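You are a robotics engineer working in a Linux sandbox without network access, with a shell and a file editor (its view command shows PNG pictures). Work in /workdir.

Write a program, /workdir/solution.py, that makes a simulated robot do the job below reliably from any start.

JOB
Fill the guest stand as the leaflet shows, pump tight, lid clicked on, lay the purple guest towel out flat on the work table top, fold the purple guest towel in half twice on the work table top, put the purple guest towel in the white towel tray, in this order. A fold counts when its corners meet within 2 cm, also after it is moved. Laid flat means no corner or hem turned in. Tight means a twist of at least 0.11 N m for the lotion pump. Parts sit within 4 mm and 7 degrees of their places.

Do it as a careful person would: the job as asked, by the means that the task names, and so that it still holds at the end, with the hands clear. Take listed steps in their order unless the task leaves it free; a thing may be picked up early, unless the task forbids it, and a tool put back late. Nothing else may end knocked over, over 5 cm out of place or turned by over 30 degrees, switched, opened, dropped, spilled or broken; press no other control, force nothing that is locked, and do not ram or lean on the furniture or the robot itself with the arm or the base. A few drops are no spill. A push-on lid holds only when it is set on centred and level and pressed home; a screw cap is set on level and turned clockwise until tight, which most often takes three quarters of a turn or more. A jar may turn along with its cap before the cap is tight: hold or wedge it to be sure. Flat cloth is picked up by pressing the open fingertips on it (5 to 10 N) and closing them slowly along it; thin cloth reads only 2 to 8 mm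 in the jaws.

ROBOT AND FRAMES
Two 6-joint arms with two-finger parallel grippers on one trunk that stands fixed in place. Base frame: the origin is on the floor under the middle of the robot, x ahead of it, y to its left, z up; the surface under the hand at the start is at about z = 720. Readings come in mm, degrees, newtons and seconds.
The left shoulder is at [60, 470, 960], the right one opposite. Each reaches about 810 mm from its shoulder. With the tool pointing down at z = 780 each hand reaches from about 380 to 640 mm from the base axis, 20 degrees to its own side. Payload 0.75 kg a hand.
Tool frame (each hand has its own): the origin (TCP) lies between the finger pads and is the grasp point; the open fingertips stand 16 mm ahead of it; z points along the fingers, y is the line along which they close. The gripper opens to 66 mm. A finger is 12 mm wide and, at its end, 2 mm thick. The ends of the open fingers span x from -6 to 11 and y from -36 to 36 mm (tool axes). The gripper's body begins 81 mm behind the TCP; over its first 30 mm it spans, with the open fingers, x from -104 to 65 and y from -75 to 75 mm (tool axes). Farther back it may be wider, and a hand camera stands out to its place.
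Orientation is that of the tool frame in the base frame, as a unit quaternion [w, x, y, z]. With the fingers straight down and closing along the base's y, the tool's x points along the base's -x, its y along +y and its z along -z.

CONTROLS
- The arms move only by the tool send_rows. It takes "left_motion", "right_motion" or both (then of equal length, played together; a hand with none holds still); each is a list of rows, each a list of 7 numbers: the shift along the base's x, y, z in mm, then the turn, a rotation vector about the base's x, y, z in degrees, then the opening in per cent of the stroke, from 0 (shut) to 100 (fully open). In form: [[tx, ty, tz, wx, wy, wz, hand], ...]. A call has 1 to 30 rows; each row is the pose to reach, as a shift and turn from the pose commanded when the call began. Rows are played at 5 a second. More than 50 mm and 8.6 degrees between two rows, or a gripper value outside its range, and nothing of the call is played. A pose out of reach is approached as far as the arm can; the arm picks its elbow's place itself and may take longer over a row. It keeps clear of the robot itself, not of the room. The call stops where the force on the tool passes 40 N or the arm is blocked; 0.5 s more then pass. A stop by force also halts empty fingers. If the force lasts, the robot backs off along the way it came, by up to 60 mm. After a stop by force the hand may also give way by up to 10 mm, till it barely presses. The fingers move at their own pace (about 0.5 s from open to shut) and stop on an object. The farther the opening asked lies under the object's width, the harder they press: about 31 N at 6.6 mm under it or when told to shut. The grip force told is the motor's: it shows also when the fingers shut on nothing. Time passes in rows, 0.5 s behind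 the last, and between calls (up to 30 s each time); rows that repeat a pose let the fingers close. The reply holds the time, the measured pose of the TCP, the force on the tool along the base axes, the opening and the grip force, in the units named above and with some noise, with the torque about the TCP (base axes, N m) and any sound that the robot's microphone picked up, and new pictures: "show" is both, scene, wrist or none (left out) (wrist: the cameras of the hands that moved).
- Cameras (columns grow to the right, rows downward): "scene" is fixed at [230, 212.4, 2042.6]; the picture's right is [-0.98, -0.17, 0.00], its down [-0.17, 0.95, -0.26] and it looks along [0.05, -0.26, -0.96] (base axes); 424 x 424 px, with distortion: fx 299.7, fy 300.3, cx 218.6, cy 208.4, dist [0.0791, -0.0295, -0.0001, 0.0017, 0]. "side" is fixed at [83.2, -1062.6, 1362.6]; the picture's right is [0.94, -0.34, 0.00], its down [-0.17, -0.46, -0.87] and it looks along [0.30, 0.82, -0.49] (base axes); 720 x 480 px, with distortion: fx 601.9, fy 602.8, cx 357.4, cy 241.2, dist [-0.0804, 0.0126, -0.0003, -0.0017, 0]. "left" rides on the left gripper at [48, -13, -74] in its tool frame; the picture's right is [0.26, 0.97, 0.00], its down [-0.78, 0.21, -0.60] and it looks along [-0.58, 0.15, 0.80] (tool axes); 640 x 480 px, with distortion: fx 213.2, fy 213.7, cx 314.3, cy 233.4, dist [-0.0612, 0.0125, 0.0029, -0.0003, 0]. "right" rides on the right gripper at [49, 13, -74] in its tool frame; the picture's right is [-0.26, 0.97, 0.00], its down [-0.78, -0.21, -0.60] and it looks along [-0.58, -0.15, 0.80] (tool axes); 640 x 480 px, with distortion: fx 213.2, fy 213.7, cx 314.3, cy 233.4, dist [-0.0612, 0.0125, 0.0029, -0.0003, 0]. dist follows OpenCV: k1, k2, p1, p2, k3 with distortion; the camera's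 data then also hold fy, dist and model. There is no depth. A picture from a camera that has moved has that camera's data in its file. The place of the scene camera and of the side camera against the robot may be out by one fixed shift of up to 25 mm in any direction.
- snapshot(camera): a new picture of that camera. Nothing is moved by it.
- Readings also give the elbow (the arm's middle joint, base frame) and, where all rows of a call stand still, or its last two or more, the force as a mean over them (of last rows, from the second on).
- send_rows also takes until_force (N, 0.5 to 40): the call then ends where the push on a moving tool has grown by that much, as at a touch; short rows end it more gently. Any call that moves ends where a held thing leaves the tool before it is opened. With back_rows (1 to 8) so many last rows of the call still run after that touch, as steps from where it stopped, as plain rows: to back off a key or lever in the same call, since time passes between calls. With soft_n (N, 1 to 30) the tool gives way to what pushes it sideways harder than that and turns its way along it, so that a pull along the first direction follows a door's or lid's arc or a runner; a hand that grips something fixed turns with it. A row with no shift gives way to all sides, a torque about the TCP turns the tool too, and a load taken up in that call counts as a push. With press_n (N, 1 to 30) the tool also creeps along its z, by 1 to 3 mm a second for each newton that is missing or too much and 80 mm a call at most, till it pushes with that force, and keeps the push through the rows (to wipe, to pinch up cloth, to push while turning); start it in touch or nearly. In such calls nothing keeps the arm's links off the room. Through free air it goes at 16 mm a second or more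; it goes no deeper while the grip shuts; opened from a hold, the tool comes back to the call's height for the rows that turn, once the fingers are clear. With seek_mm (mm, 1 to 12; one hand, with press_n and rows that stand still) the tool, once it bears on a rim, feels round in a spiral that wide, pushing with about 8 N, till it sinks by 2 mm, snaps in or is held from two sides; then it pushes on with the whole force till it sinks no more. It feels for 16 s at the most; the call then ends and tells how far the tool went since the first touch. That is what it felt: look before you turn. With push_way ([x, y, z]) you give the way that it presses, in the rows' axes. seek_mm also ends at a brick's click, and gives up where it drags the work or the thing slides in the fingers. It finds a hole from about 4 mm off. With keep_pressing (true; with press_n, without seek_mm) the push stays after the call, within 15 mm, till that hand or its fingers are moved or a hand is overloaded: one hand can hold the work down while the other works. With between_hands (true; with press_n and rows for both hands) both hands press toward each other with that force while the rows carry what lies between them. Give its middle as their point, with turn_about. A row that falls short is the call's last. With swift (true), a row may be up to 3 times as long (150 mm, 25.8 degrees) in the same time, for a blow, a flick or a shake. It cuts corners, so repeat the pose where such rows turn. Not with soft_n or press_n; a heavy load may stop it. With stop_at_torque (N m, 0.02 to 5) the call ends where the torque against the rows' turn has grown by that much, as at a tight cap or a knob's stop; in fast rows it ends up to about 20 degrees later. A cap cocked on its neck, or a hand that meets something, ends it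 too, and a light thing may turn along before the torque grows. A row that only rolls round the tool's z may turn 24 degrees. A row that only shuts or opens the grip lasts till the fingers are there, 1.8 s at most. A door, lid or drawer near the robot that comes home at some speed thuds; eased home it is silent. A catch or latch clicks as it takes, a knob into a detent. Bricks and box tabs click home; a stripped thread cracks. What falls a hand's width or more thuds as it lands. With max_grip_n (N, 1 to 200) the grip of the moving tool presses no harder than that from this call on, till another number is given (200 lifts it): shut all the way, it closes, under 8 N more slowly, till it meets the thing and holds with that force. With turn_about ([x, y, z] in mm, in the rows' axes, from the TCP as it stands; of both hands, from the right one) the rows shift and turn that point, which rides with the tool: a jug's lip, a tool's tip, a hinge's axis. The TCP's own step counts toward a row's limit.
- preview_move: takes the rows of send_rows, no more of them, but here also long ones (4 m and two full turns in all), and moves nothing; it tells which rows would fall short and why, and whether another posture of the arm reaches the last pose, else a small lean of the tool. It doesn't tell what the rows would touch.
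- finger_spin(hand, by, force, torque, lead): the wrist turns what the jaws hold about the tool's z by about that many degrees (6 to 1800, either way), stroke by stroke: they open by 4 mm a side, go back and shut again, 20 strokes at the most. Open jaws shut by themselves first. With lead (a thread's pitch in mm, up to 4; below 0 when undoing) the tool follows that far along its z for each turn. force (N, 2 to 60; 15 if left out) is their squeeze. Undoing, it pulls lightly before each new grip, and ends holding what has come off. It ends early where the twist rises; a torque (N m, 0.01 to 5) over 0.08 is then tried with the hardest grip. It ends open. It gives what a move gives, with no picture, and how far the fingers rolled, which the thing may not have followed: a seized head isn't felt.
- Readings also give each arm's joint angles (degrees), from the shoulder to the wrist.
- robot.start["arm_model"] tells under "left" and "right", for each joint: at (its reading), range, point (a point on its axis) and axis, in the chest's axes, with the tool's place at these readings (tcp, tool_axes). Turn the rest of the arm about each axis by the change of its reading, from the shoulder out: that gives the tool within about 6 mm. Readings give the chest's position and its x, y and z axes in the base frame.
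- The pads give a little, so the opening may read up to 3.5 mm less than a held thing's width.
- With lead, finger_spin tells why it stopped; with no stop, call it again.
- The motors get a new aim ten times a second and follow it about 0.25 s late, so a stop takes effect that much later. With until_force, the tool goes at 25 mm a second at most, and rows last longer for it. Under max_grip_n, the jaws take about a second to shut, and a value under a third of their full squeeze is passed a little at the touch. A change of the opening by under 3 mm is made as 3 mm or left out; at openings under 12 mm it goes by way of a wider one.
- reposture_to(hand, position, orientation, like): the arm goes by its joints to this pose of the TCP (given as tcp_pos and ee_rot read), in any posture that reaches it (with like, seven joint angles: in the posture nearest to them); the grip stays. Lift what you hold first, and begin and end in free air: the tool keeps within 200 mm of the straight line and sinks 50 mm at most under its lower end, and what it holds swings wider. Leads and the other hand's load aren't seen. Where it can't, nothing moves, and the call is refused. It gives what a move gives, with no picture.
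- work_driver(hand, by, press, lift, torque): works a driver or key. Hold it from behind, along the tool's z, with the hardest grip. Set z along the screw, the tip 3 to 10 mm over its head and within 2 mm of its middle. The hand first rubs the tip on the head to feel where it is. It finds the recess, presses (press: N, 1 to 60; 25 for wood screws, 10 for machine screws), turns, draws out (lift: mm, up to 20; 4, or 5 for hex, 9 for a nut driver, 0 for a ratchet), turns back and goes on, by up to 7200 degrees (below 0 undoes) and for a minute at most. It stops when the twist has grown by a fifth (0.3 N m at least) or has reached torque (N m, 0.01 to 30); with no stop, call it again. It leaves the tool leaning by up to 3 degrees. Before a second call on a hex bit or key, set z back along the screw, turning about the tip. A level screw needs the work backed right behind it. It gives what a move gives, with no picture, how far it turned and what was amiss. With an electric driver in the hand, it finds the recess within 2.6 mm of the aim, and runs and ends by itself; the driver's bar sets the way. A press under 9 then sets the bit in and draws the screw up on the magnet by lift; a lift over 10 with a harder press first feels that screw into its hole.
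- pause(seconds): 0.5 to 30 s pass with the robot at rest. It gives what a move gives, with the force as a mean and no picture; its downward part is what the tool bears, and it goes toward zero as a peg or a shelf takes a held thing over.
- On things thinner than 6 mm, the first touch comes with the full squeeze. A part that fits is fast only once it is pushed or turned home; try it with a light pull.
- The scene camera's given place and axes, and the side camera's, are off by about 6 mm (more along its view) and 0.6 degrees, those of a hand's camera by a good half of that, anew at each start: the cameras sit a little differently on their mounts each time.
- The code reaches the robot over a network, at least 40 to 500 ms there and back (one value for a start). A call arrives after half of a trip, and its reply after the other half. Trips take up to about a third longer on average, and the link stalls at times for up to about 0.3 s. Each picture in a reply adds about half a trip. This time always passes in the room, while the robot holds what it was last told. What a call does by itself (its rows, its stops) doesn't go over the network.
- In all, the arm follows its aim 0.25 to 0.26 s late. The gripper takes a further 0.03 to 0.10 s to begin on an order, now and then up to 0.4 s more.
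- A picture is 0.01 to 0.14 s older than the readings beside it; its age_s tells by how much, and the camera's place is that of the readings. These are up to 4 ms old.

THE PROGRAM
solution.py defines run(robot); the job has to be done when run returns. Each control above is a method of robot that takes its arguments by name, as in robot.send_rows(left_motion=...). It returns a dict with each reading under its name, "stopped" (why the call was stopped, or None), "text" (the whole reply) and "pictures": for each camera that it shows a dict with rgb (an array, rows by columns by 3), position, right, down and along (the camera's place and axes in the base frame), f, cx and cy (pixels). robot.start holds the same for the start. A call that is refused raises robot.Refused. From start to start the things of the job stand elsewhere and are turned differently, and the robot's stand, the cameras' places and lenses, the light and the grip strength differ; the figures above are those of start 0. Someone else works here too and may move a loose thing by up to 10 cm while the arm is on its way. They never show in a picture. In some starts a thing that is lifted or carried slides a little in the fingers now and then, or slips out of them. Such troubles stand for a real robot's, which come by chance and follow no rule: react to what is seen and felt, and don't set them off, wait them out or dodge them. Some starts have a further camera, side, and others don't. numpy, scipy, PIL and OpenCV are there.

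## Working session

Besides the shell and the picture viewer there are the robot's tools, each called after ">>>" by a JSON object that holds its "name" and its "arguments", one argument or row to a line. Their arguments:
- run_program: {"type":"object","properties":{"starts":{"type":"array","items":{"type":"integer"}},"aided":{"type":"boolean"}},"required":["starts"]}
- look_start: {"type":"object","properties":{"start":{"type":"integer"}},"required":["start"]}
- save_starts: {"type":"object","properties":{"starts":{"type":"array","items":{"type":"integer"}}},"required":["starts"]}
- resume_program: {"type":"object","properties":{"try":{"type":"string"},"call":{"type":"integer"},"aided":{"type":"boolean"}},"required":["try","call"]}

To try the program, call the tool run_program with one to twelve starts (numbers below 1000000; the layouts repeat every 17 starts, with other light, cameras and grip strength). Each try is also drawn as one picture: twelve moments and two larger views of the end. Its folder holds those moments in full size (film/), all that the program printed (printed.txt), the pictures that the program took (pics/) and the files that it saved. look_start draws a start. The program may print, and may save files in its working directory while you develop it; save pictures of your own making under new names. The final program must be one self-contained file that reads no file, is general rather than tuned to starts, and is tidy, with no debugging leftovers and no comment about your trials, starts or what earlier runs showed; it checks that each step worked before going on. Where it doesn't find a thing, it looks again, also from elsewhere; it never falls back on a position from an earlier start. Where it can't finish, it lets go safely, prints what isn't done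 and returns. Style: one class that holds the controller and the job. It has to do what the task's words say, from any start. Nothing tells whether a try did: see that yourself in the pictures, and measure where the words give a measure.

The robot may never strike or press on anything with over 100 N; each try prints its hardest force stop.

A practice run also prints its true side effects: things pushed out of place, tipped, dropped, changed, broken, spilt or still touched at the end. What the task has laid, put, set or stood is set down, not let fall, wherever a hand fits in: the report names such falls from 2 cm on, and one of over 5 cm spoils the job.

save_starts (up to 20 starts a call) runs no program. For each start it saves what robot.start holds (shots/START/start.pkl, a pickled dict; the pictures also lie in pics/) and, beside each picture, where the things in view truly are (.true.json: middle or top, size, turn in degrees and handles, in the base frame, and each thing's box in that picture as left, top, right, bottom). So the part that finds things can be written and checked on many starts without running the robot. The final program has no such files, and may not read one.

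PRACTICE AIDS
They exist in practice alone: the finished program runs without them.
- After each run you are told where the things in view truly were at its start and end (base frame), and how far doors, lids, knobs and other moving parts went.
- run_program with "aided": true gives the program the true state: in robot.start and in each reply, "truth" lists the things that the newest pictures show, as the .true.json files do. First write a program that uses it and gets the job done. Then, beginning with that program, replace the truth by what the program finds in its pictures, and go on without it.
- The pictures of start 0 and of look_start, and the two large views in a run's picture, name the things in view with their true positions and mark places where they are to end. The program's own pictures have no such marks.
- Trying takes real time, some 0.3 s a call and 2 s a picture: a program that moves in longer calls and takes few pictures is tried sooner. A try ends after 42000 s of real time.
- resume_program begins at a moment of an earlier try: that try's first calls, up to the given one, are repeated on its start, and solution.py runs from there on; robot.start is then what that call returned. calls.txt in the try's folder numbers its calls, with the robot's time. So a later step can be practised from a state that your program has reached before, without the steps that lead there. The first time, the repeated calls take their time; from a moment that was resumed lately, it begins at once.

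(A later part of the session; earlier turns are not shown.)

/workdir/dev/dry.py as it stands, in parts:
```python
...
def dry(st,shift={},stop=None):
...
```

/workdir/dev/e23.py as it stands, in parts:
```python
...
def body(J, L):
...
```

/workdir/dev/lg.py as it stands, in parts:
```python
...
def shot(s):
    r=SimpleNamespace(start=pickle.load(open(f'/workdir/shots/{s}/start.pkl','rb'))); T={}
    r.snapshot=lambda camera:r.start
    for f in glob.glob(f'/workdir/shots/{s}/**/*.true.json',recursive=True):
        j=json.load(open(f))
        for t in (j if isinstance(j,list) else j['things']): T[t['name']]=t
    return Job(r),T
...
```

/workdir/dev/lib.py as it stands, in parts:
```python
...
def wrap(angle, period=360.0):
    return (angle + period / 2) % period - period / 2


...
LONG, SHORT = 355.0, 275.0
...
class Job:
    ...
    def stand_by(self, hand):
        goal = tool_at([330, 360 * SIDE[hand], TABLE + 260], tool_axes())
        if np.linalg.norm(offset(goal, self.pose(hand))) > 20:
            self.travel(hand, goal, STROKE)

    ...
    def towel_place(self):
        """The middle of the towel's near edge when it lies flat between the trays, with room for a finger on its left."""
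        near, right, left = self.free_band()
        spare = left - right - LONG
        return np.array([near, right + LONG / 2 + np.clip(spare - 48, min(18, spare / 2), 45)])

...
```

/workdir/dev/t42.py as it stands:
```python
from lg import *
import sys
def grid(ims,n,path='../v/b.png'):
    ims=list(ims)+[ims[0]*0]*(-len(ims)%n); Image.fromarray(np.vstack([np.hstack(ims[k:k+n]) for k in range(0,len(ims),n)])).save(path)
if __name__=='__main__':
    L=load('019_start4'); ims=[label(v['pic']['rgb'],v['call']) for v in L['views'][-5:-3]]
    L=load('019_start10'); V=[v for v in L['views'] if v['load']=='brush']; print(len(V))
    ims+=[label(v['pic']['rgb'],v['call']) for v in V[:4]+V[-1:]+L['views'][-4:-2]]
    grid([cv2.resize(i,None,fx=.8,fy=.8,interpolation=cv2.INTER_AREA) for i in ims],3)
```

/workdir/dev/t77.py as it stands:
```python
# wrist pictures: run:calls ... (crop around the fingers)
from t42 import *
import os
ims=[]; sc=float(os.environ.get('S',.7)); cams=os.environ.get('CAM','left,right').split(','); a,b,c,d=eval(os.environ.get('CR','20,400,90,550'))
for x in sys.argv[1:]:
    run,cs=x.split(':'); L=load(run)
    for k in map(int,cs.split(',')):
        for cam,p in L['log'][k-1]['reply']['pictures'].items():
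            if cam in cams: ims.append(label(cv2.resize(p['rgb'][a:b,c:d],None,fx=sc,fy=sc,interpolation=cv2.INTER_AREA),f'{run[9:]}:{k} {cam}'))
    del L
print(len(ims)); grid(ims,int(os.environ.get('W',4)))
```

```bash
cd /workdir/dev; cat > dry3.py <<'E'
"""smoke test of a towel tail: python dry3.py tail start"""
from dry import *
lib.peek=lambda *a:None; lib.show_corners=lambda *a:None; lib.say=lambda *a:print(*a) if re.match('NOTE|  (touched|stroked)',str(a[0])) else None
import re
def rect(x0,y0,a,b):
    c=np.array([(x0,y0),(x0+a,y0),(x0+a,y0+b),(x0,y0+b)]); o=np.concatenate([np.linspace(p,q,int(np.linalg.norm(q-p)/2),endpoint=False) for p,q in zip(c,np.roll(c,-1,0))]); return o,np.zeros(len(o),bool)
st=int(sys.argv[2]); J=dry(st,stop='mug'); m=J.robot; T=shot(st)[1]; t=T['white towel tray']; J.state[J.part['white tray']]=[*t['centre'][:2],wrap(t['yaw']+90,90)]; J.known.add('white tray'); m.skip=[]; m.width=7
p=J.towel_place(); O=[rect(p[0],p[1]-LONG/2,SHORT,LONG)]; lib.towel_outline=lambda *a:O[0]
fl=J.fold_lengthwise
def f(far): fl(far); O[0]=rect(p[0],p[1]-LONG/2,144,LONG)
J.fold_lengthwise=f; J.see_end=lambda e,w,*a:(e,w); J.see_edge=lambda p,o,l:(p,o)
lib.calib=lambda J:None; lib.mark=lambda *a:0; lib.tw=lambda L:(np.array([[p[0],p[1]-177,723],[p[0]+9,p[1]-177,723],[p[0]+9,p[1]+177,723],[p[0],p[1]+177,723]]),1,1)
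exec(open(sys.argv[1]).read(),lib.__dict__); lib.body(J,m); print('ok',m.t)
E
python dry3.py e23.py 0 2>&1 | tail -22
```

```text
NOTE deep [-6. -7.]
  touched [-0.  1. -2.] [0.1, -0.6, 0.1]
  stroked [-9. -9.] [-1. -1.] -1.5279855615901852 [0.1, -0.6, 0.1]
  touched [-0. -0. -1.] [-0.3, -1.3, -0.4]
  stroked [-9. -3.] [-1. -0.] -1.1344129196597805 [-0.3, -1.3, -0.4]
NOTE aside [0. 0.] 7
NOTE h 122
NOTE slid 0
NOTE slid 0
NOTE short 0
  touched [-0.  0. -1.] [0.1, -0.6, 0.1]
  stroked [   0. -354.] [-31.  97.] 37.300970115994005 [0.1, -0.6, 0.1]
  touched [-0.  0. -1.] [0.1, -0.6, 0.1]
  stroked [   6. -236.] [-1.  1.] 32.436138453247736 [0.1, -0.6, 0.1]
NOTE capped
CAPPED
ok 629.8000000000006
```

>>> {"name": "run_program", "arguments": {
  "starts": [46,47,48,49,50,51,52,53,54,57,58,61],
  "aided": true
}}

```text
start 46: the program ran to its end; ended at 862 s after 328 calls; force stops 0; side effects: guest towel purple is still touched; picture: runs/055_start46/film.png
truly, at the start (base frame, mm): guest stand middle [530.0, -392.0, 745.0], turned -93.0 degrees; round soap dish middle [375.0, -315.0, 739.0], turned -90.0 degrees; round rose soap middle [310.0, -315.0, 736.0], turned -90.0 degrees; tooth mug middle [376.0, -388.0, 763.0], turned -90.0 degrees; guest toothbrush middle [275.0, -406.0, 736.0], turned 0.0 degrees; lotion flask middle [311.0, -372.0, 763.0], turned -90.0 degrees; cotton wool pot middle [316.0, -433.0, 745.0], turned -90.0 degrees; lotion pump middle [368.0, -470.0, 759.0], turned -90.0 degrees; wooden pot lid middle [496.0, -442.0, 756.0], turned -93.0 degrees; purple guest towel middle [426.0, -70.0, 739.0], its own corners [[344.0, 19.0, 724.0], [419.0, -93.0, 723.0], [344.0, -180.0, 723.0], [556.0, -42.0, 723.0]],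 30% lying open; work table top top [600.0, -38.0, 720.0], turned -90.0 degrees; guest towel tray top [401.0, 290.0, 725.0], turned -101.0 degrees; toiletries tray middle [328.0, -390.0, 745.0], turned -90.0 degrees; white towel tray middle [401.0, 290.0, 735.0], turned -101.0 degrees
truly, at the end (base frame, mm): guest stand middle [530.0, -392.0, 745.0], turned -93.0 degrees; round soap dish middle [375.0, -315.0, 739.0], turned -90.0 degrees; round rose soap middle [310.0, -315.0, 736.0], turned -90.0 degrees; tooth mug middle [376.0, -388.0, 763.0], turned -90.0 degrees; guest toothbrush middle [275.0, -406.0, 736.0], turned 0.0 degrees; lotion flask middle [311.0, -372.0, 763.0], turned -90.0 degrees; cotton wool pot middle [316.0, -433.0, 745.0], turned -90.0 degrees; lotion pump middle [368.0, -470.0, 759.0], turned -90.0 degrees; wooden pot lid middle [496.0, -442.0, 756.0], turned -93.0 degrees; purple guest towel middle [353.0, 26.0, 735.0], its own corners [[479.0, 176.0, 764.0], [411.0, 58.0, 735.0], [322.0, -196.0, 723.0], [307.0, 139.0, 782.0]], 37% lying open; work table top top [600.0, -38.0, 720.0], turned -90.0 degrees; guest towel tray top [401.0, 290.0, 725.0], turned -101.0 degrees; white towel tray middle [401.0, 290.0, 735.0], turned -101.0 degrees
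a corner of the towel could not be taken
CAPPED

start 47: the program ran to its end; ended at 1380 s after 513 calls; force stops 0; side effects: guest towel purple is still touched; picture: runs/055_start47/film.png
truly, at the start (base frame, mm): guest stand middle [460.0, -490.0, 745.0], turned -90.0 degrees; round soap dish middle [325.0, -415.0, 739.0], turned -90.0 degrees; round rose soap middle [260.0, -415.0, 736.0], turned -90.0 degrees; tooth mug middle [326.0, -488.0, 763.0], turned -90.0 degrees; guest toothbrush middle [225.0, -506.0, 736.0], turned 0.0 degrees; lotion flask middle [261.0, -472.0, 763.0], turned -90.0 degrees; cotton wool pot middle [266.0, -533.0, 745.0], turned -90.0 degrees; lotion pump middle [318.0, -570.0, 759.0], turned -90.0 degrees; wooden pot lid middle [428.0, -542.0, 756.0], turned -90.0 degrees; purple guest towel middle [376.0, -170.0, 739.0], its own corners [[294.0, -81.0, 724.0], [369.0, -193.0, 723.0], [294.0, -280.0, 723.0], [506.0, -142.0, 723.0]], 30% lying open; work table top top [550.0, -138.0, 720.0], turned -90.0 degrees; guest towel tray top [363.0, 159.0, 725.0], turned -92.0 degrees; white towel tray middle [363.0, 159.0, 735.0], turned -92.0 degrees; toiletries tray middle [278.0, -490.0, 745.0], turned -90.0 degrees
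truly, at the end (base frame, mm): guest stand middle [460.0, -490.0, 745.0], turned -90.0 degrees; round soap dish middle [325.0, -415.0, 739.0], turned -90.0 degrees; round rose soap middle [260.0, -415.0, 736.0], turned -90.0 degrees; tooth mug middle [326.0, -488.0, 763.0], turned -90.0 degrees; guest toothbrush middle [225.0, -506.0, 736.0], turned 0.0 degrees; lotion flask middle [261.0, -472.0, 763.0], turned -90.0 degrees; cotton wool pot middle [266.0, -533.0, 745.0], turned -90.0 degrees; lotion pump middle [318.0, -570.0, 759.0], turned -90.0 degrees; wooden pot lid middle [428.0, -542.0, 756.0], turned -90.0 degrees; purple guest towel middle [382.0, -196.0, 731.0], its own corners [[309.0, -10.0, 747.0], [420.0, -274.0, 746.0], [480.0, -373.0, 723.0], [510.0, -70.0, 731.0]], 59% lying open; work table top top [550.0, -138.0, 720.0], turned -90.0 degrees; guest towel tray top [363.0, 159.0, 725.0], turned -92.0 degrees; toiletries tray middle [278.0, -490.0, 745.0], turned -90.0 degrees; white towel tray middle [363.0, 159.0, 735.0], turned -92.0 degrees; guest stand leaflet middle [770.0, -351.0, 853.0], turned -99.0 degrees
a corner of the towel could not be taken
the towel slipped
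a corner of the towel could not be taken
CAPPED

start 48: the program ran to its end; ended at 849 s after 325 calls; force stops 0; side effects: guest towel purple is still touched; picture: runs/055_start48/film.png
truly, at the start (base frame, mm): guest stand middle [510.0, -390.0, 745.0], turned -90.0 degrees; round soap dish middle [363.0, -325.0, 739.0], turned -87.0 degrees; round rose soap middle [298.0, -328.0, 736.0], turned -87.0 degrees; tooth mug middle [368.0, -398.0, 763.0], turned -87.0 degrees; guest toothbrush middle [268.0, -420.0, 736.0], turned 3.0 degrees; lotion flask middle [302.0, -385.0, 763.0], turned -87.0 degrees; cotton wool pot middle [310.0, -446.0, 745.0], turned -87.0 degrees; lotion pump middle [364.0, -480.0, 759.0], turned -87.0 degrees; wooden pot lid middle [478.0, -442.0, 756.0], turned -90.0 degrees; purple guest towel middle [426.0, -70.0, 739.0], its own corners [[344.0, 19.0, 724.0], [419.0, -93.0, 723.0], [344.0, -180.0, 723.0], [556.0, -42.0, 723.0]], 30% lying open; work table top top [600.0, -38.0, 720.0], turned -90.0 degrees; guest towel tray top [429.0, 293.0, 725.0], turned -103.0 degrees; toiletries tray middle [320.0, -402.0, 745.0], turned -87.0 degrees; white towel tray middle [429.0, 293.0, 735.0], turned -103.0 degrees
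truly, at the end (base frame, mm): guest stand middle [510.0, -390.0, 745.0], turned -90.0 degrees; round soap dish middle [363.0, -325.0, 739.0], turned -87.0 degrees; round rose soap middle [298.0, -328.0, 736.0], turned -87.0 degrees; tooth mug middle [368.0, -398.0, 763.0], turned -87.0 degrees; guest toothbrush middle [268.0, -420.0, 736.0], turned 3.0 degrees; lotion flask middle [302.0, -385.0, 763.0], turned -87.0 degrees; cotton wool pot middle [310.0, -446.0, 745.0], turned -87.0 degrees; lotion pump middle [364.0, -480.0, 759.0], turned -87.0 degrees; wooden pot lid middle [478.0, -442.0, 756.0], turned -90.0 degrees; purple guest towel middle [619.0, -78.0, 896.0], its own corners [[639.0, -266.0, 778.0], [602.0, 86.0, 760.0], [623.0, 103.0, 993.0], [630.0, -229.0, 974.0]], 13% lying open; work table top top [600.0, -38.0, 720.0], turned -90.0 degrees; guest towel tray top [429.0, 293.0, 725.0], turned -103.0 degrees; guest stand leaflet middle [861.0, -251.0, 853.0], turned -97.0 degrees; white towel tray middle [429.0, 293.0, 735.0], turned -103.0 degrees; toiletries tray middle [320.0, -402.0, 745.0], turned -87.0 degrees
CAPPED

start 49: the program ran to its end; ended at 1259 s after 468 calls; force stops 0; side effects: guest towel purple is still touched; picture: runs/055_start49/film.png
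truly, at the start (base frame, mm): guest stand middle [460.0, -390.0, 745.0], turned -90.0 degrees; round soap dish middle [326.0, -322.0, 739.0], turned -91.0 degrees; round rose soap middle [261.0, -321.0, 736.0], turned -91.0 degrees; tooth mug middle [325.0, -395.0, 763.0], turned -91.0 degrees; guest toothbrush middle [224.0, -411.0, 736.0], turned -1.0 degrees; lotion flask middle [261.0, -378.0, 763.0], turned -91.0 degrees; cotton wool pot middle [264.0, -439.0, 745.0], turned -91.0 degrees; lotion pump middle [315.0, -477.0, 759.0], turned -91.0 degrees; wooden pot lid middle [428.0, -442.0, 756.0], turned -90.0 degrees; purple guest towel middle [376.0, -70.0, 739.0], its own corners [[294.0, 19.0, 724.0], [369.0, -93.0, 723.0], [294.0, -180.0, 723.0], [506.0, -42.0, 723.0]], 30% lying open; work table top top [550.0, -38.0, 720.0], turned -90.0 degrees; guest towel tray top [389.0, 272.0, 725.0], turned -73.0 degrees; toiletries tray middle [277.0, -397.0, 745.0], turned -91.0 degrees; white towel tray middle [389.0, 272.0, 735.0], turned -73.0 degrees; damp guest towel middle [402.0, -822.0, 775.0], its own corners [[493.0, -791.0, 763.0], [394.0, -736.0, 763.0], [244.0, -914.0, 763.0], [499.0, -928.0, 764.0]], 49% lying open
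truly, at the end (base frame, mm): guest stand middle [460.0, -390.0, 745.0], turned -90.0 degrees; round soap dish middle [326.0, -322.0, 739.0], turned -91.0 degrees; round rose soap middle [261.0, -321.0, 736.0], turned -91.0 degrees; tooth mug middle [325.0, -395.0, 763.0], turned -91.0 degrees; guest toothbrush middle [224.0, -411.0, 736.0], turned -1.0 degrees; lotion flask middle [261.0, -378.0, 763.0], turned -91.0 degrees; cotton wool pot middle [264.0, -439.0, 745.0], turned -91.0 degrees; lotion pump middle [315.0, -477.0, 759.0], turned -91.0 degrees; wooden pot lid middle [428.0, -442.0, 756.0], turned -90.0 degrees; purple guest towel middle [617.0, -78.0, 891.0], its own corners [[621.0, 93.0, 984.0], [626.0, -259.0, 986.0], [621.0, -253.0, 757.0], [625.0, 101.0, 768.0]], 11% lying open; work table top top [550.0, -38.0, 720.0], turned -90.0 degrees; guest towel tray top [389.0, 272.0, 725.0], turned -73.0 degrees; guest stand leaflet middle [794.0, -239.0, 853.0], turned -93.0 degrees; white towel tray middle [389.0, 272.0, 735.0], turned -73.0 degrees
a corner of the towel could not be taken
a corner of the towel could not be taken
the towel slipped
a corner of the towel could not be taken
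CAPPED

start 50: the program ran to its end; ended at 12 s after 3 calls; force stops 0; side effects: none; picture: runs/055_start50/film.png
truly, at the start (base frame, mm): guest stand middle [560.0, -340.0, 745.0], turned -90.0 degrees; round soap dish middle [425.0, -265.0, 739.0], turned -90.0 degrees; round rose soap middle [360.0, -265.0, 736.0], turned -90.0 degrees; tooth mug middle [426.0, -338.0, 763.0], turned -90.0 degrees; guest toothbrush middle [325.0, -356.0, 736.0], turned 0.0 degrees; lotion flask middle [361.0, -322.0, 763.0], turned -90.0 degrees; cotton wool pot middle [366.0, -383.0, 745.0], turned -90.0 degrees; lotion pump middle [418.0, -420.0, 759.0], turned -90.0 degrees; wooden pot lid middle [528.0, -392.0, 756.0], turned -90.0 degrees; purple guest towel middle [476.0, -20.0, 739.0], its own corners [[394.0, 69.0, 724.0], [469.0, -43.0, 723.0], [394.0, -130.0, 723.0], [606.0, 8.0, 723.0]], 30% lying open; work table top top [650.0, 12.0, 720.0], turned -90.0 degrees; guest towel tray top [482.0, 339.0, 725.0], turned -86.0 degrees; toiletries tray middle [378.0, -340.0, 745.0], turned -90.0 degrees; white towel tray middle [482.0, 339.0, 735.0], turned -86.0 degrees
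truly, at the end (base frame, mm): guest stand middle [560.0, -340.0, 745.0], turned -90.0 degrees; round soap dish middle [425.0, -265.0, 739.0], turned -90.0 degrees; round rose soap middle [360.0, -265.0, 736.0], turned -90.0 degrees; tooth mug middle [426.0, -338.0, 763.0], turned -90.0 degrees; guest toothbrush middle [325.0, -356.0, 736.0], turned 0.0 degrees; lotion flask middle [361.0, -322.0, 763.0], turned -90.0 degrees; cotton wool pot middle [366.0, -383.0, 745.0], turned -90.0 degrees; lotion pump middle [418.0, -420.0, 759.0], turned -90.0 degrees; wooden pot lid middle [528.0, -392.0, 756.0], turned -90.0 degrees; purple guest towel middle [476.0, -20.0, 739.0], its own corners [[394.0, 69.0, 724.0], [469.0, -43.0, 723.0], [394.0, -130.0, 723.0], [606.0, 8.0, 723.0]], 30% lying open; work table top top [650.0, 12.0, 720.0], turned -90.0 degrees; guest towel tray top [482.0, 339.0, 725.0], turned -86.0 degrees; toiletries tray middle [378.0, -340.0, 745.0], turned -90.0 degrees; white towel tray middle [482.0, 339.0, 735.0], turned -86.0 degrees
CRASH Trouble('the right arm was stopped: the arm would meet the other arm')

start 51: the program ran to its end; ended at 589 s after 221 calls; force stops 0; side effects: none; picture: runs/055_start51/film.png
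truly, at the start (base frame, mm): guest stand middle [510.0, -390.0, 745.0], turned -90.0 degrees; round soap dish middle [369.0, -325.0, 739.0], turned -94.0 degrees; round rose soap middle [304.0, -321.0, 736.0], turned -94.0 degrees; tooth mug middle [365.0, -398.0, 763.0], turned -94.0 degrees; guest toothbrush middle [263.0, -408.0, 736.0], turned -4.0 degrees; lotion flask middle [301.0, -378.0, 763.0], turned -94.0 degrees; cotton wool pot middle [302.0, -439.0, 745.0], turned -94.0 degrees; lotion pump middle [351.0, -479.0, 759.0], turned -94.0 degrees; wooden pot lid middle [478.0, -442.0, 756.0], turned -90.0 degrees; purple guest towel middle [426.0, -70.0, 739.0], its own corners [[344.0, 19.0, 724.0], [419.0, -93.0, 723.0], [344.0, -180.0, 723.0], [556.0, -42.0, 723.0]], 30% lying open; work table top top [600.0, -38.0, 720.0], turned -90.0 degrees; guest towel tray top [456.0, 278.0, 725.0], turned -85.0 degrees; toiletries tray middle [317.0, -397.0, 745.0], turned -94.0 degrees; white towel tray middle [456.0, 278.0, 735.0], turned -85.0 degrees
truly, at the end (base frame, mm): guest stand middle [510.0, -390.0, 745.0], turned -90.0 degrees; round soap dish middle [369.0, -325.0, 739.0], turned -94.0 degrees; round rose soap middle [304.0, -321.0, 736.0], turned -94.0 degrees; tooth mug middle [365.0, -398.0, 763.0], turned -94.0 degrees; guest toothbrush middle [263.0, -408.0, 736.0], turned -4.0 degrees; lotion flask middle [301.0, -378.0, 763.0], turned -94.0 degrees; cotton wool pot middle [302.0, -439.0, 745.0], turned -94.0 degrees; lotion pump middle [351.0, -479.0, 759.0], turned -94.0 degrees; wooden pot lid middle [478.0, -442.0, 756.0], turned -90.0 degrees; purple guest towel middle [413.0, 216.0, 750.0], its own corners [[349.0, 239.0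, 728.0], [393.0, 166.0, 737.0], [393.0, 168.0, 728.0], [309.0, 235.0, 726.0]], 23% lying open; work table top top [600.0, -38.0, 720.0], turned -90.0 degrees; guest towel tray top [456.0, 278.0, 725.0], turned -85.0 degrees; toiletries tray middle [317.0, -397.0, 745.0], turned -94.0 degrees; white towel tray middle [456.0, 278.0, 735.0], turned -85.0 degrees
CRASH Trouble('the towel slipped')

start 52: the program ran to its end; ended at 826 s after 324 calls; force stops 0; side effects: guest towel purple is still touched; picture: runs/055_start52/film.png
truly, at the start (base frame, mm): guest stand middle [510.0, -390.0, 745.0], turned -90.0 degrees; round soap dish middle [375.0, -315.0, 739.0], turned -90.0 degrees; round rose soap middle [310.0, -315.0, 736.0], turned -90.0 degrees; tooth mug middle [376.0, -388.0, 763.0], turned -90.0 degrees; guest toothbrush middle [275.0, -406.0, 736.0], turned 0.0 degrees; lotion flask middle [311.0, -372.0, 763.0], turned -90.0 degrees; cotton wool pot middle [316.0, -433.0, 745.0], turned -90.0 degrees; lotion pump middle [368.0, -470.0, 759.0], turned -90.0 degrees; wooden pot lid middle [478.0, -442.0, 756.0], turned -90.0 degrees; purple guest towel middle [426.0, -70.0, 739.0], its own corners [[344.0, 19.0, 724.0], [419.0, -93.0, 723.0], [344.0, -180.0, 723.0], [556.0, -42.0, 723.0]], 30% lying open; work table top top [600.0, -38.0, 720.0], turned -90.0 degrees; guest towel tray top [403.0, 280.0, 725.0], turned -89.0 degrees; toiletries tray middle [328.0, -390.0, 745.0], turned -90.0 degrees; white towel tray middle [403.0, 280.0, 735.0], turned -89.0 degrees
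truly, at the end (base frame, mm): guest stand middle [510.0, -390.0, 745.0], turned -90.0 degrees; round soap dish middle [375.0, -315.0, 739.0], turned -90.0 degrees; round rose soap middle [310.0, -315.0, 736.0], turned -90.0 degrees; tooth mug middle [376.0, -388.0, 763.0], turned -90.0 degrees; guest toothbrush middle [275.0, -406.0, 736.0], turned 0.0 degrees; lotion flask middle [311.0, -372.0, 763.0], turned -90.0 degrees; cotton wool pot middle [316.0, -433.0, 745.0], turned -90.0 degrees; lotion pump middle [368.0, -470.0, 759.0], turned -90.0 degrees; wooden pot lid middle [478.0, -442.0, 756.0], turned -90.0 degrees; purple guest towel middle [361.0, -61.0, 728.0], its own corners [[278.0, 133.0, 758.0], [458.0, -124.0, 723.0], [263.0, -263.0, 728.0], [497.0, -4.0, 732.0]], 53% lying open; work table top top [600.0, -38.0, 720.0], turned -90.0 degrees; guest towel tray top [403.0, 280.0, 725.0], turned -89.0 degrees; white towel tray middle [403.0, 280.0, 735.0], turned -89.0 degrees; toiletries tray middle [328.0, -390.0, 745.0], turned -90.0 degrees; guest stand leaflet middle [858.0, -203.0, 853.0], turned -85.0 degrees
CAPPED

start 53: the program ran to its end; ended at 817 s after 297 calls; force stops 0; side effects: none; picture: runs/055_start53/film.png
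truly, at the start (base frame, mm): guest stand middle [510.0, -440.0, 745.0], turned -90.0 degrees; round soap dish middle [373.0, -388.0, 739.0], turned -94.0 degrees; round rose soap middle [308.0, -383.0, 736.0], turned -94.0 degrees; tooth mug middle [369.0, -460.0, 763.0], turned -94.0 degrees; guest toothbrush middle [267.0, -470.0, 736.0], turned -4.0 degrees; lotion flask middle [305.0, -440.0, 763.0], turned -94.0 degrees; cotton wool pot middle [306.0, -501.0, 745.0], turned -94.0 degrees; lotion pump middle [354.0, -542.0, 759.0], turned -94.0 degrees; wooden pot lid middle [478.0, -492.0, 756.0], turned -90.0 degrees; purple guest towel middle [426.0, -120.0, 739.0], its own corners [[344.0, -31.0, 724.0], [419.0, -143.0, 723.0], [344.0, -230.0, 723.0], [556.0, -92.0, 723.0]], 30% lying open; work table top top [600.0, -88.0, 720.0], turned -90.0 degrees; guest towel tray top [414.0, 245.0, 725.0], turned -58.0 degrees; toiletries tray middle [321.0, -459.0, 745.0], turned -94.0 degrees; white towel tray middle [414.0, 245.0, 735.0], turned -58.0 degrees
truly, at the end (base frame, mm): guest stand middle [510.0, -440.0, 745.0], turned -90.0 degrees; round soap dish middle [373.0, -388.0, 739.0], turned -94.0 degrees; round rose soap middle [308.0, -383.0, 736.0], turned -94.0 degrees; tooth mug middle [369.0, -460.0, 763.0], turned -94.0 degrees; guest toothbrush middle [267.0, -470.0, 736.0], turned -4.0 degrees; lotion flask middle [305.0, -440.0, 763.0], turned -94.0 degrees; cotton wool pot middle [306.0, -501.0, 745.0], turned -94.0 degrees; lotion pump middle [354.0, -542.0, 759.0], turned -94.0 degrees; wooden pot lid middle [478.0, -492.0, 756.0], turned -90.0 degrees; purple guest towel middle [404.0, -123.0, 723.0], its own corners [[542.0, -298.0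, 727.0], [535.0, 59.0, 726.0], [261.0, 44.0, 723.0], [268.0, -295.0, 723.0]], 100% lying open; work table top top [600.0, -88.0, 720.0], turned -90.0 degrees; guest towel tray top [414.0, 245.0, 725.0], turned -58.0 degrees; white towel tray middle [414.0, 245.0, 735.0], turned -58.0 degrees; guest stand leaflet middle [830.0, -292.0, 853.0], turned -97.0 degrees
a corner of the towel could not be taken

start 54: the program ran to its end; ended at 522 s after 178 calls; force stops 0; side effects: none; picture: runs/055_start54/film.png
truly, at the start (base frame, mm): guest stand middle [510.0, -340.0, 745.0], turned -90.0 degrees; round soap dish middle [367.0, -277.0, 739.0], turned -89.0 degrees; round rose soap middle [302.0, -278.0, 736.0], turned -89.0 degrees; tooth mug middle [369.0, -350.0, 763.0], turned -89.0 degrees; guest toothbrush middle [268.0, -369.0, 736.0], turned 1.0 degrees; lotion flask middle [304.0, -335.0, 763.0], turned -89.0 degrees; cotton wool pot middle [310.0, -396.0, 745.0], turned -89.0 degrees; lotion pump middle [362.0, -432.0, 759.0], turned -89.0 degrees; wooden pot lid middle [478.0, -392.0, 756.0], turned -90.0 degrees; purple guest towel middle [426.0, -20.0, 739.0], its own corners [[344.0, 69.0, 724.0], [419.0, -43.0, 723.0], [344.0, -130.0, 723.0], [556.0, 8.0, 723.0]], 30% lying open; work table top top [600.0, 12.0, 720.0], turned -90.0 degrees; guest towel tray top [449.0, 334.0, 725.0], turned -99.0 degrees; toiletries tray middle [321.0, -353.0, 745.0], turned -89.0 degrees; white towel tray middle [449.0, 334.0, 735.0], turned -99.0 degrees
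truly, at the end (base frame, mm): guest stand middle [510.0, -340.0, 745.0], turned -90.0 degrees; round soap dish middle [367.0, -277.0, 739.0], turned -89.0 degrees; round rose soap middle [302.0, -278.0, 736.0], turned -89.0 degrees; tooth mug middle [369.0, -350.0, 763.0], turned -89.0 degrees; guest toothbrush middle [268.0, -369.0, 736.0], turned 1.0 degrees; lotion flask middle [304.0, -335.0, 763.0], turned -89.0 degrees; cotton wool pot middle [310.0, -396.0, 745.0], turned -89.0 degrees; lotion pump middle [362.0, -432.0, 759.0], turned -89.0 degrees; wooden pot lid middle [478.0, -392.0, 756.0], turned -90.0 degrees; purple guest towel middle [448.0, 343.0, 737.0], its own corners [[372.0, 262.0, 738.0], [369.0, 273.0, 734.0], [370.0, 278.0, 728.0], [377.0, 264.0, 748.0]], 26% lying open; work table top top [600.0, 12.0, 720.0], turned -90.0 degrees; guest towel tray top [449.0, 335.0, 725.0], turned -99.0 degrees; toiletries tray middle [321.0, -353.0, 745.0], turned -89.0 degrees
CRASH Trouble('the towel slipped')

start 57: the program ran to its end; ended at 479 s after 180 calls; force stops 0; side effects: none; picture: runs/055_start57/film.png
truly, at the start (base frame, mm): guest stand middle [560.0, -390.0, 745.0], turned -90.0 degrees; round soap dish middle [416.0, -316.0, 739.0], turned -89.0 degrees; round rose soap middle [351.0, -317.0, 736.0], turned -89.0 degrees; tooth mug middle [419.0, -389.0, 763.0], turned -89.0 degrees; guest toothbrush middle [318.0, -409.0, 736.0], turned 1.0 degrees; lotion flask middle [354.0, -374.0, 763.0], turned -89.0 degrees; cotton wool pot middle [360.0, -435.0, 745.0], turned -89.0 degrees; lotion pump middle [412.0, -471.0, 759.0], turned -89.0 degrees; wooden pot lid middle [528.0, -442.0, 756.0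], turned -90.0 degrees; purple guest towel middle [476.0, -70.0, 739.0], its own corners [[394.0, 19.0, 724.0], [469.0, -93.0, 723.0], [394.0, -180.0, 723.0], [606.0, -42.0, 723.0]], 30% lying open; work table top top [650.0, -38.0, 720.0], turned -90.0 degrees; guest towel tray top [455.0, 297.0, 725.0], turned -102.0 degrees; toiletries tray middle [371.0, -392.0, 745.0], turned -89.0 degrees; white towel tray middle [455.0, 297.0, 735.0], turned -102.0 degrees; muddy handkerchief middle [147.0, -782.0, 761.0], its own corners [[267.0, -702.0, 761.0], [74.0, -662.0, 761.0], [33.0, -857.0, 761.0], [226.0, -897.0, 761.0]], 100% lying open
truly, at the end (base frame, mm): guest stand middle [560.0, -390.0, 745.0], turned -90.0 degrees; round soap dish middle [416.0, -316.0, 739.0], turned -89.0 degrees; round rose soap middle [351.0, -317.0, 736.0], turned -89.0 degrees; tooth mug middle [419.0, -389.0, 763.0], turned -89.0 degrees; guest toothbrush middle [318.0, -409.0, 736.0], turned 1.0 degrees; lotion flask middle [354.0, -374.0, 763.0], turned -89.0 degrees; cotton wool pot middle [360.0, -435.0, 745.0], turned -89.0 degrees; lotion pump middle [412.0, -471.0, 759.0], turned -89.0 degrees; wooden pot lid middle [528.0, -442.0, 756.0], turned -90.0 degrees; purple guest towel middle [452.0, 304.0, 737.0], its own corners [[375.0, 237.0, 744.0], [367.0, 246.0, 738.0], [363.0, 245.0, 731.0], [351.0, 262.0, 733.0]], 28% lying open; work table top top [650.0, -38.0, 720.0], turned -90.0 degrees; guest towel tray top [455.0, 297.0, 725.0], turned -102.0 degrees; toiletries tray middle [371.0, -392.0, 745.0], turned -89.0 degrees
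CRASH Trouble('the towel slipped')

start 58: the program ran to its end; ended at 384 s after 156 calls; force stops 0; side effects: none; picture: runs/055_start58/film.png
truly, at the start (base frame, mm): guest stand middle [560.0, -390.0, 745.0], turned -90.0 degrees; round soap dish middle [412.0, -334.0, 739.0], turned -89.0 degrees; round rose soap middle [347.0, -336.0, 736.0], turned -89.0 degrees; tooth mug middle [415.0, -407.0, 763.0], turned -89.0 degrees; guest toothbrush middle [314.0, -427.0, 736.0], turned 1.0 degrees; lotion flask middle [349.0, -393.0, 763.0], turned -89.0 degrees; cotton wool pot middle [356.0, -454.0, 745.0], turned -89.0 degrees; lotion pump middle [408.0, -489.0, 759.0], turned -89.0 degrees; wooden pot lid middle [528.0, -442.0, 756.0], turned -90.0 degrees; purple guest towel middle [476.0, -70.0, 739.0], its own corners [[394.0, 19.0, 724.0], [469.0, -93.0, 723.0], [394.0, -180.0, 723.0], [606.0, -42.0, 723.0]], 30% lying open; work table top top [650.0, -38.0, 720.0], turned -90.0 degrees; guest towel tray top [488.0, 303.0, 725.0], turned -114.0 degrees; toiletries tray middle [367.0, -410.0, 745.0], turned -89.0 degrees
truly, at the end (base frame, mm): guest stand middle [560.0, -390.0, 745.0], turned -90.0 degrees; round soap dish middle [412.0, -334.0, 739.0], turned -89.0 degrees; round rose soap middle [347.0, -336.0, 736.0], turned -89.0 degrees; tooth mug middle [415.0, -407.0, 763.0], turned -89.0 degrees; guest toothbrush middle [314.0, -427.0, 736.0], turned 1.0 degrees; lotion flask middle [349.0, -393.0, 763.0], turned -89.0 degrees; cotton wool pot middle [356.0, -454.0, 745.0], turned -89.0 degrees; lotion pump middle [408.0, -489.0, 759.0], turned -89.0 degrees; wooden pot lid middle [528.0, -442.0, 756.0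], turned -90.0 degrees; purple guest towel middle [365.0, -66.0, 732.0], its own corners [[313.0, -162.0, 725.0], [293.0, -140.0, 738.0], [321.0, -152.0, 738.0], [313.0, -161.0, 737.0]], 27% lying open; work table top top [650.0, -38.0, 720.0], turned -90.0 degrees; guest towel tray top [488.0, 303.0, 725.0], turned -114.0 degrees; toiletries tray middle [367.0, -410.0, 745.0], turned -89.0 degrees
CRASH Trouble('the left arm was stopped: out of reach')

start 61: the program ran to its end; ended at 1358 s after 449 calls; force stops 0; side effects: none; picture: runs/055_start61/film.png
truly, at the start (base frame, mm): guest stand middle [589.0, -392.0, 745.0], turned -87.0 degrees; round soap dish middle [425.0, -315.0, 739.0], turned -90.0 degrees; round rose soap middle [360.0, -315.0, 736.0], turned -90.0 degrees; tooth mug middle [426.0, -388.0, 763.0], turned -90.0 degrees; guest toothbrush middle [325.0, -406.0, 736.0], turned 0.0 degrees; lotion flask middle [361.0, -372.0, 763.0], turned -90.0 degrees; cotton wool pot middle [366.0, -433.0, 745.0], turned -90.0 degrees; lotion pump middle [418.0, -470.0, 759.0], turned -90.0 degrees; wooden pot lid middle [559.0, -445.0, 756.0], turned -87.0 degrees; purple guest towel middle [476.0, -70.0, 739.0], its own corners [[394.0, 19.0, 724.0], [469.0, -93.0, 723.0], [394.0, -180.0, 723.0], [606.0, -42.0, 723.0]], 30% lying open; work table top top [650.0, -38.0, 720.0], turned -90.0 degrees; guest towel tray top [466.0, 252.0, 725.0], turned -73.0 degrees; toiletries tray middle [378.0, -390.0, 745.0], turned -90.0 degrees; white towel tray middle [466.0, 252.0, 735.0], turned -73.0 degrees
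truly, at the end (base frame, mm): guest stand middle [589.0, -392.0, 745.0], turned -87.0 degrees; round soap dish middle [425.0, -315.0, 739.0], turned -90.0 degrees; round rose soap middle [360.0, -315.0, 736.0], turned -90.0 degrees; tooth mug middle [426.0, -388.0, 763.0], turned -90.0 degrees; guest toothbrush middle [325.0, -406.0, 736.0], turned 0.0 degrees; lotion flask middle [361.0, -372.0, 763.0], turned -90.0 degrees; cotton wool pot middle [366.0, -433.0, 745.0], turned -90.0 degrees; lotion pump middle [418.0, -470.0, 759.0], turned -90.0 degrees; wooden pot lid middle [559.0, -445.0, 756.0], turned -87.0 degrees; purple guest towel middle [383.0, -109.0, 737.0], its own corners [[410.0, 31.0, 740.0], [346.0, -164.0, 773.0], [463.0, -78.0, 723.0], [405.0, 12.0, 723.0]], 30% lying open; work table top top [650.0, -38.0, 720.0], turned -90.0 degrees; guest towel tray top [466.0, 252.0, 725.0], turned -73.0 degrees; white towel tray middle [466.0, 252.0, 735.0], turned -73.0 degrees; toiletries tray middle [378.0, -390.0, 745.0], turned -90.0 degrees
the towel slipped
a corner of the towel could not be taken
a corner of the towel could not be taken
a corner of the towel could not be taken
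CAPPED
```

```bash
cd /workdir/dev
ls ../runs/055_start46; ls ../runs/055_start46/pics | wc -l; cat > t88.py <<'E'
import sys,glob,re,numpy as np
np.set_printoptions(suppress=True,linewidth=200,precision=0)
f=lambda v:' '.join('%3.0f,%3.0f'%tuple(p[:2]) for p in np.atleast_2d(v))
for stage in ('stroked1','strokedtable','strokedtray'):
  print(stage)
  for d in sorted(glob.glob(f'../runs/{sys.argv[1]}_*')):
    last=None
    for l in open(d+'/log.txt'):
        nums=lambda:[float(v) for v in re.findall(r'-?\d+\.?\d*',l)]
        if l.startswith('  touched'): t=nums()
        if l.startswith('  stroked'): s=nums()
        if l.startswith('DATA'):
            tag=l.split()[1]; c=np.array(eval(l.split(' ',2)[2]),float)
            if tag.startswith(stage):
                sp=lambda c:max(np.linalg.norm((a-b)[:2]) for a in c for b in c)
                m=c-last; extra=f'{sp(last):.0f}>{sp(c):.0f}' if stage!='stroked1' else f'R,L {f([last[1]-last[0],last[2]-last[3]])} > {f([c[1]-c[0],c[2]-c[3]])}'
                print(d[-2:],tag[8:9],'want',f(s[:2]),'miss',f(s[2:4]),'z %3.0f %3.0f F %3.0f'%(t[2],s[4],s[7]),'| moved',f(m),'|',extra)
            last=c
E
python t88.py 055
```

```text
calls.txt
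film
film.png
log.pkl
log.txt
marks.pkl
pics
printed.txt
solution.py
358
stroked1
46 l want   5, -3 miss   1, -2 z  -2   3 F   2 | moved   0,  0   0,  0   2, -1   2, -1 | R,L  -3, -2  -5, -6 >  -3, -2  -5, -6
47 l want   2,  5 miss  -1, -0 z  -2  -2 F   2 | moved  -2,  3  -2,  4   1,  5   2,  5 | R,L  -2,  2  -2,-14 >  -2,  3  -3,-14
47 r want   2, -6 miss  -1,  0 z  -2  -2 F  -1 | moved   1, -5   1, -6  -2, -5  -2, -5 | R,L  -2,  3  -3,-14 >  -2,  2  -3,-14
48 l want  -9,  6 miss   1,  1 z  -1  -2 F   1 | moved   0,  2   1,  3 -11,  4  -9,  4 | R,L  -7, -1   9,-15 >  -6,  0   7,-15
48 r want   6, -3 miss  -1, -0 z  -2  -2 F   1 | moved   2, -3   2, -3  -1, -1  -1, -1 | R,L  -6,  0   7,-15 >  -6,  0   7,-15
49 l want  -6,  0 miss  -1,  1 z  -1  -2 F   0 | moved   0,  1   1,  0  -5,  0  -7, -1 | R,L  -4,  6   6, -9 >  -3,  5   8, -8
49 r want   3, -8 miss   0, -1 z  -1  -2 F  -3 | moved   4,-10   2, -9  -1, -6  -1, -6 | R,L  -3,  5   8, -8 >  -5,  6   8, -8
51 r want  -2, -4 miss   0,  2 z  -1  -2 F  -3 | moved   0, -1  -1,  0   0,  0   0,  0 | R,L   2,  1   2, -9 >   1,  2   2, -9
52 l want   8,  1 miss   1, -2 z  -1   2 F   2 | moved   0,  0   0,  0   4,  1   6, -1 | R,L   1, -4  -8,-10 >   1, -4 -10, -8
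53 l want  25,  0 miss   4, -3 z  -3   4 F   2 | moved   0,  0   0,  0   2,  1   0,  0 | R,L  -3, -5 -25, -9 >  -3, -5 -23, -8
54 l want   7,  1 miss   2, -2 z  -2   2 F   1 | moved   0,  0   0,  0  -4,  0   0,  1 | R,L   4, -6  -7,-10 >   4, -6 -11,-11
54 r want  -4,  3 miss   2, -0 z  -2  -2 F  -1 | moved  -2,  2  -4,  2   0,  0   0,  0 | R,L   4, -6 -11,-11 >   2, -6 -11,-11
57 l want -12,  9 miss  -1,  3 z   0  -2 F  -3 | moved   0,  6   0,  6 -10, 11 -12,  8 | R,L  11,  0  12,-18 >  11,  0  14,-15
57 r want -11, -3 miss   1,  1 z  -3  -3 F  -1 | moved  -8, -1 -12, -1   0, -1   1,  0 | R,L  11,  0  14,-15 >   7,  0  13,-16
58 l want -23,-13 miss   0, -1 z   1   0 F   3 | moved   0,  0   1,  0 -23,-14 -23,-16 | R,L   1,  0  23,  4 >   2,  0  23,  6
61 l want  -1,  5 miss  -1,  1 z  -2  -2 F   0 | moved   0,  0   0,  0  -2,  7  -2,  6 | R,L -19,  5   1,-14 > -19,  5   1,-13
61 r want  19, -8 miss   2,  3 z  -2   1 F   3 | moved   6, -1   6, -1   0,  0   0, -1 | R,L -19,  5   1,-13 > -19,  5   1,-12
strokedtable
46 a want -18, 12 miss   1,  5 z   2  -5 F  -3 | moved -15, 14 -15, 14 -18, 11 -16,  9 | 40>42
47 a want  -1,  9 miss  -3, -1 z  -2  -4 F  -0 | moved  -4,  5  -4,  5  -5,  6  -4,  6 | 13>12
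48 a want -10, 11 miss   2,  0 z  -4  -5 F  -3 | moved -10, 13 -10, 13 -13, 12 -11, 13 | 27>26
49 a want  -7, -4 miss   2, -1 z  -5   0 F   1 | moved  -2, -3  -1, -2  -2, -2  -2, -3 | 15>14
51 a want  -8,  2 miss  -0,  1 z  -5  -6 F  -2 | moved  -8,  3  -8,  3  -8,  4  -7,  3 | 13>12
52 a want   1,  8 miss  -1, -0 z  -2  -4 F  -2 | moved  -1,  5  -1,  5  -1,  5  -2,  5 | 15>15
53 a want  -9,  6 miss  -0,  1 z  -2  -5 F  -1 | moved  -9,  6 -10,  6  -9,  7 -10,  5 | 27>25
54 a want  -6, 10 miss   1,  1 z  -0  -5 F  -2 | moved  -5,  8  -5,  8  -5,  8  -6,  8 | 15>14
57 a want   6,  6 miss   2,  3 z   0  -6 F  -0 | moved   7,  6   6,  6   6,  6   6,  6 | 25>25
61 a want  -7,  9 miss   2,  1 z  -1  -5 F  -0 | moved  -6,  8  -5,  9  -7,  8  -6,  8 | 22>21
strokedtray
46 r want  -9, -6 miss  -1,  0 z  -3  -5 F  -2 | moved -11, -3 -10, -3 -10, -2 -10, -4 | 42>41
47 r want   7, -4 miss  -2, -1 z  -3   2 F   2 | moved   3, -5   3, -4   3, -4   4, -4 | 12>12
48 r want  -5, -6 miss   0, -2 z  -1  -2 F  -2 | moved  -4, -9  -5, -9  -4, -9  -5, -9 | 24>25
49 r want  15, -6 miss   3, -3 z  -3   1 F   1 | moved   3, -2   3, -2   3, -2   3, -2 | 20>20
51 r want  -2, -8 miss   1, -1 z  -1   1 F   1 | moved   1, -3   0, -3   0, -4   0, -3 | 10>11
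52 r want   7, -4 miss   2, -2 z  -2   2 F   1 | moved   3, -3   3, -3   3, -3   3, -3 | 18>18
53 r want -16,-12 miss  -2, -1 z  -2  -4 F  -2 | moved -20,-11 -19,-12 -20,-11 -19,-12 | 21>21
54 r want -10,  3 miss   2,  1 z  -2  -4 F  -3 | moved  -8,  5  -8,  6  -9,  5 -10,  5 | 14>14
57 r want  16,-20 miss   6, -3 z  -4   3 F   2 | moved   3, -4   2, -4   3, -3   3, -4 | 34>33
61 r want   5, -6 miss   3, -1 z  -2   3 F   1 | moved   3, -2   3, -2   3, -2   2, -2 | 16>16
```

```bash
cd /workdir/dev; python t87.py 055; for s in 53 58 61; do echo == $s; grep -B8 -A8 "NOTE deep" ../runs/055_start$s/log.txt | grep -E "pressed|closed|top|down|deep|unseen" | cut -c1-170; done
```

```text
nan
nan
== 53
  pressed left -75 28 [ 0.6 -2.5  4.6] [-3.0, 4.0, 14.7]
  closed 3.1
  pressed right 85 8 [ 2.4 -1.1  1.6] [-5.4, -3.0, 13.2]
  STOP 102 stopped in row 5 (right hand): the held thing left the tool; the commanded pose is now the measured one ['stopped in row 5 (right hand): the held thing left th
  closed 3.6
top [[279.0, 37.0], [269.0, -321.0]] 106 (106) [[279, 34, 726], [282, -319, 735], [426, -311, 799], [435, 25, 791]] 0.64 809.0 gap 3.1 3.4
NOTE deep [ 8.6 15.2]
top [[283.0, 35.0], [274.0, -323.0]] 108 (108) [[279, 34, 726], [281, -319, 735], [350, -316, 781], [349, 20, 781]] 0.52 790.0 gap 3.1 3.4
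down 111 (111) [[267, 31, 726], [281, -318, 735], [306, -316, 736], [304, 22, 740]] 0.48 747.0 gap 3.1 3.4
== 58
  pressed left -85 4 [-0.1 -0.   3.3] [0.6, -0.3, 14.0]
  closed 2.6
  pressed right 91 0 [-0.4  0.3  1. ] [-1.3, -0.9, 14.4]
  closed 4.2
top [[285.0, 120.0], [310.0, -243.0]] 108 (108) [[320, -245, 725], [275, 109, 723], [442, 121, 797], [466, -215, 797]] 0.68 812.0 gap 2.6 4.2
NOTE deep [ 9.3 15.2]
top [[288.0, 111.0], [311.0, -245.0]] 110 (110) [[317, -245, 725], [276, 109, 723], [358, 104, 782], [392, -234, 781]] 0.57 796.0 gap 2.6 4.2
down 112 (112) [[308, -243, 726], [272, 106, 723], [313, 100, 732], [344, -243, 738]] 0.52 752.0 gap 2.6 4.2
== 61
  pressed left -84 20 [ 2.2 -1.6  4. ] [-2.1, 2.8, 16.3]
  closed 4.0
  pressed right 90 0 [0.4 0.1 1. ] [1.4, 0.7, 15.4]
  closed 5.0
top [[296.0, 84.0], [306.0, -268.0]] 261 (261) [[303, 88, 723], [319, -267, 735], [463, -253, 799], [458, 68, 801]] 0.63 809.0 gap 3.7 5.0
NOTE deep [10.  16.9]
top [[301.0, 83.0], [312.0, -269.0]] 263 (263) [[303, 88, 723], [319, -267, 735], [388, -257, 776], [375, 62, 787]] 0.51 789.0 gap 3.6 5.0
down 265 (265) [[295, 82, 723], [321, -268, 734], [344, -260, 737], [331, 60, 743]] 0.48 752.0 gap 3.6 5.0
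numpy/_core/fromnumeric.py:3860: RuntimeWarning: Mean of empty slice.
  return _methods._mean(a, axis=axis, dtype=dtype,
numpy/_core/_methods.py:144: RuntimeWarning: invalid value encountered in scalar divide
  ret = ret.dtype.type(ret / rcount)
numpy/_core/_methods.py:222: RuntimeWarning: Degrees of freedom <= 0 for slice
  ret = _var(a, axis=axis, dtype=dtype, out=out, ddof=ddof,
numpy/_core/_methods.py:180: RuntimeWarning: invalid value encountered in divide
  arrmean = um.true_divide(arrmean, div, out=arrmean,
numpy/_core/_methods.py:214: RuntimeWarning: invalid value encountered in scalar divide
  ret = ret.dtype.type(ret / rcount)
```

```bash
cd /workdir/dev; for s in 46 48 57; do echo == $s; grep -B5 -A16 "NOTE aside" ../runs/055_start$s/log.txt | grep -vE "led |outline" | cut -c1-150; done
```

```text
== 46
  closed 4.8
  pressed left 0 0 [ 1.2 -2.2  1.5] [-3.7, 3.9, 16.4]
  closed 4.4
  pressed left -5 0 [ 2.  -0.6  1.3] [-0.2, 2.0, 17.0]
  closed 6.5
NOTE aside [-0. -0.] 6.5
NOTE h 123
NOTE slid -1
NOTE slid 2
NOTE short 0
down 170 (170) [[275, -71, 755], [260, -118, 726], [257, -109, 734], [282, -58, 753]] 0.25 772.0 gap 6.5 66.0
  folded 186.28578934733264
FOLDED SPREAD 40.0 176 (176) [[276, -107, 750], [261, -118, 726], [258, -109, 734], [278, -144, 745]] 0.28 756.0 gap 65.6 66.0
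table 177 (177) [[276, -107, 750], [261, -118, 726], [258, -109, 734], [278, -144, 745]] 0.28 756.0 gap 65.6 66.0
DATA table [[261, -118, 726], [258, -109, 734], [278, -144, 745], [276, -107, 750]]
== 48
seen 147 (147) [[280, -237, 736], [300, 103, 729], [293, 118, 723], [286, -237, 727]] 0.52 738.0 gap 65.7 65.9
  strip [362.6 141.2] 0.95
  pressed left 0 0 [ 0.7 -1.7  1.9] [-0.4, 0.1, 11.3]
  closed 7.3
NOTE aside [0. 0.] 7.3
NOTE h 124
NOTE slid -2
NOTE slid 2
NOTE short 3
down 161 (161) [[274, -108, 736], [301, -54, 753], [300, -50, 746], [280, -109, 728]] 0.25 772.0 gap 7.1 65.9
  folded 181.70959196501252
FOLDED SPREAD 27.0 167 (167) [[273, -109, 734], [289, -131, 737], [283, -111, 745], [279, -111, 727]] 0.27 753.0 gap 65.7 65.9
table 168 (168) [[273, -109, 734], [289, -131, 737], [283, -111, 745], [279, -111, 727]] 0.27 753.0 gap 65.7 65.9
DATA table [[279, -111, 727], [273, -109, 734], [289, -131, 737], [283, -111, 745]]
AXIS table 83.59385140982354
== 57
seen 115 (115) [[304, 98, 730], [288, -240, 743], [281, -240, 727], [291, 114, 725]] 0.53 743.0 gap 65.8 66.1
  strip [366.7 146.2] 0.94
  pressed left -4 0 [-0.1 -1.4  1.4] [-3.6, 3.4, 11.9]
  closed 6.6
NOTE aside [-0.  0.] 6.6
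NOTE h 123
NOTE slid -2
NOTE slid 4
NOTE short 4
down 128 (128) [[295, -91, 763], [294, -107, 743], [285, -109, 727], [294, -44, 750]] 0.26 783.0 gap 6.6 66.1
  folded 182.08245549888517
FOLDED SPREAD 25.0 134 (134) [[297, -118, 739], [290, -109, 733], [286, -110, 728], [277, -103, 736]] 0.28 759.0 gap 65.5 66.1
table 135 (135) [[297, -118, 739], [290, -109, 733], [286, -110, 728], [277, -103, 736]] 0.28 759.0 gap 65.5 66.1
DATA table [[286, -110, 728], [290, -109, 733], [297, -118, 739], [277, -103, 736]]
AXIS table 82.85345702510546
```

```bash
cd /workdir/dev; grep -h "DATA fold1" ../runs/055_start{53,58,61}/log.txt; for s in 46 47 48 49 51 52 53 54 57 61; do echo $s $(grep -B2 "DATA pinched" ../runs/055_start$s/log.txt | grep closed) $(grep "DATA hung" ../runs/055_start$s/log.txt); done; CAM=left S=.62 W=5 CR=0,330,80,560 python t77.py 055_start53:105,107,110,112,113 055_start58:107,109,111,113,114 ; cp ../v/b.png ../v/b1.png; CAM=right S=.62 W=5 CR=0,330,80,560 python t77.py 055_start61:260,262,264,266,267; python -c "
import cv2,numpy as np
a,b=cv2.imread('../v/b1.png'),cv2.imread('../v/b.png'); w=max(a.shape[1],b.shape[1]); p=lambda i:np.pad(i,((0,0),(0,w-i.shape[1]),(0,0))); cv2.imwrite('../v/b.png',np.vstack([p(a),p(b)]))"
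```

```text
DATA fold1 [[277, -319, 726], [274, -324, 732], [241, 23, 728], [266, 32, 723]]
DATA fold1 [[308, -243, 725], [309, -243, 741], [299, 111, 731], [276, 107, 723]]
DATA fold1 [[315, -268, 723], [296, -263, 726], [295, 68, 732], [294, 82, 723]]
46 closed 3.7 DATA hung [[424, -153, 836], [370, -207, 741], [373, -166, 922], [423, -155, 1126]]
47 closed 4.4 DATA hung [[393, -161, 827], [352, -238, 724], [390, -161, 908], [395, -189, 1103]]
48 closed 3.9 DATA hung [[415, -140, 837], [383, -213, 739], [376, -150, 922], [423, -153, 1128]]
49 closed 4.4 DATA hung [[379, -137, 809], [501, -145, 723], [425, -117, 896], [419, -156, 1136]]
51 closed 2.7
52 closed 3.9 DATA hung [[420, -139, 855], [492, -206, 758], [454, -109, 936], [433, -157, 1119]]
53 closed 3.6 DATA hung [[383, -145, 829], [366, -241, 723], [387, -157, 888], [407, -190, 1100]]
54 closed 0.0
57 closed 0.0
61 closed 4.2 DATA hung [[391, -179, 837], [492, -187, 736], [413, -118, 918], [441, -146, 1116]]
8
4
```

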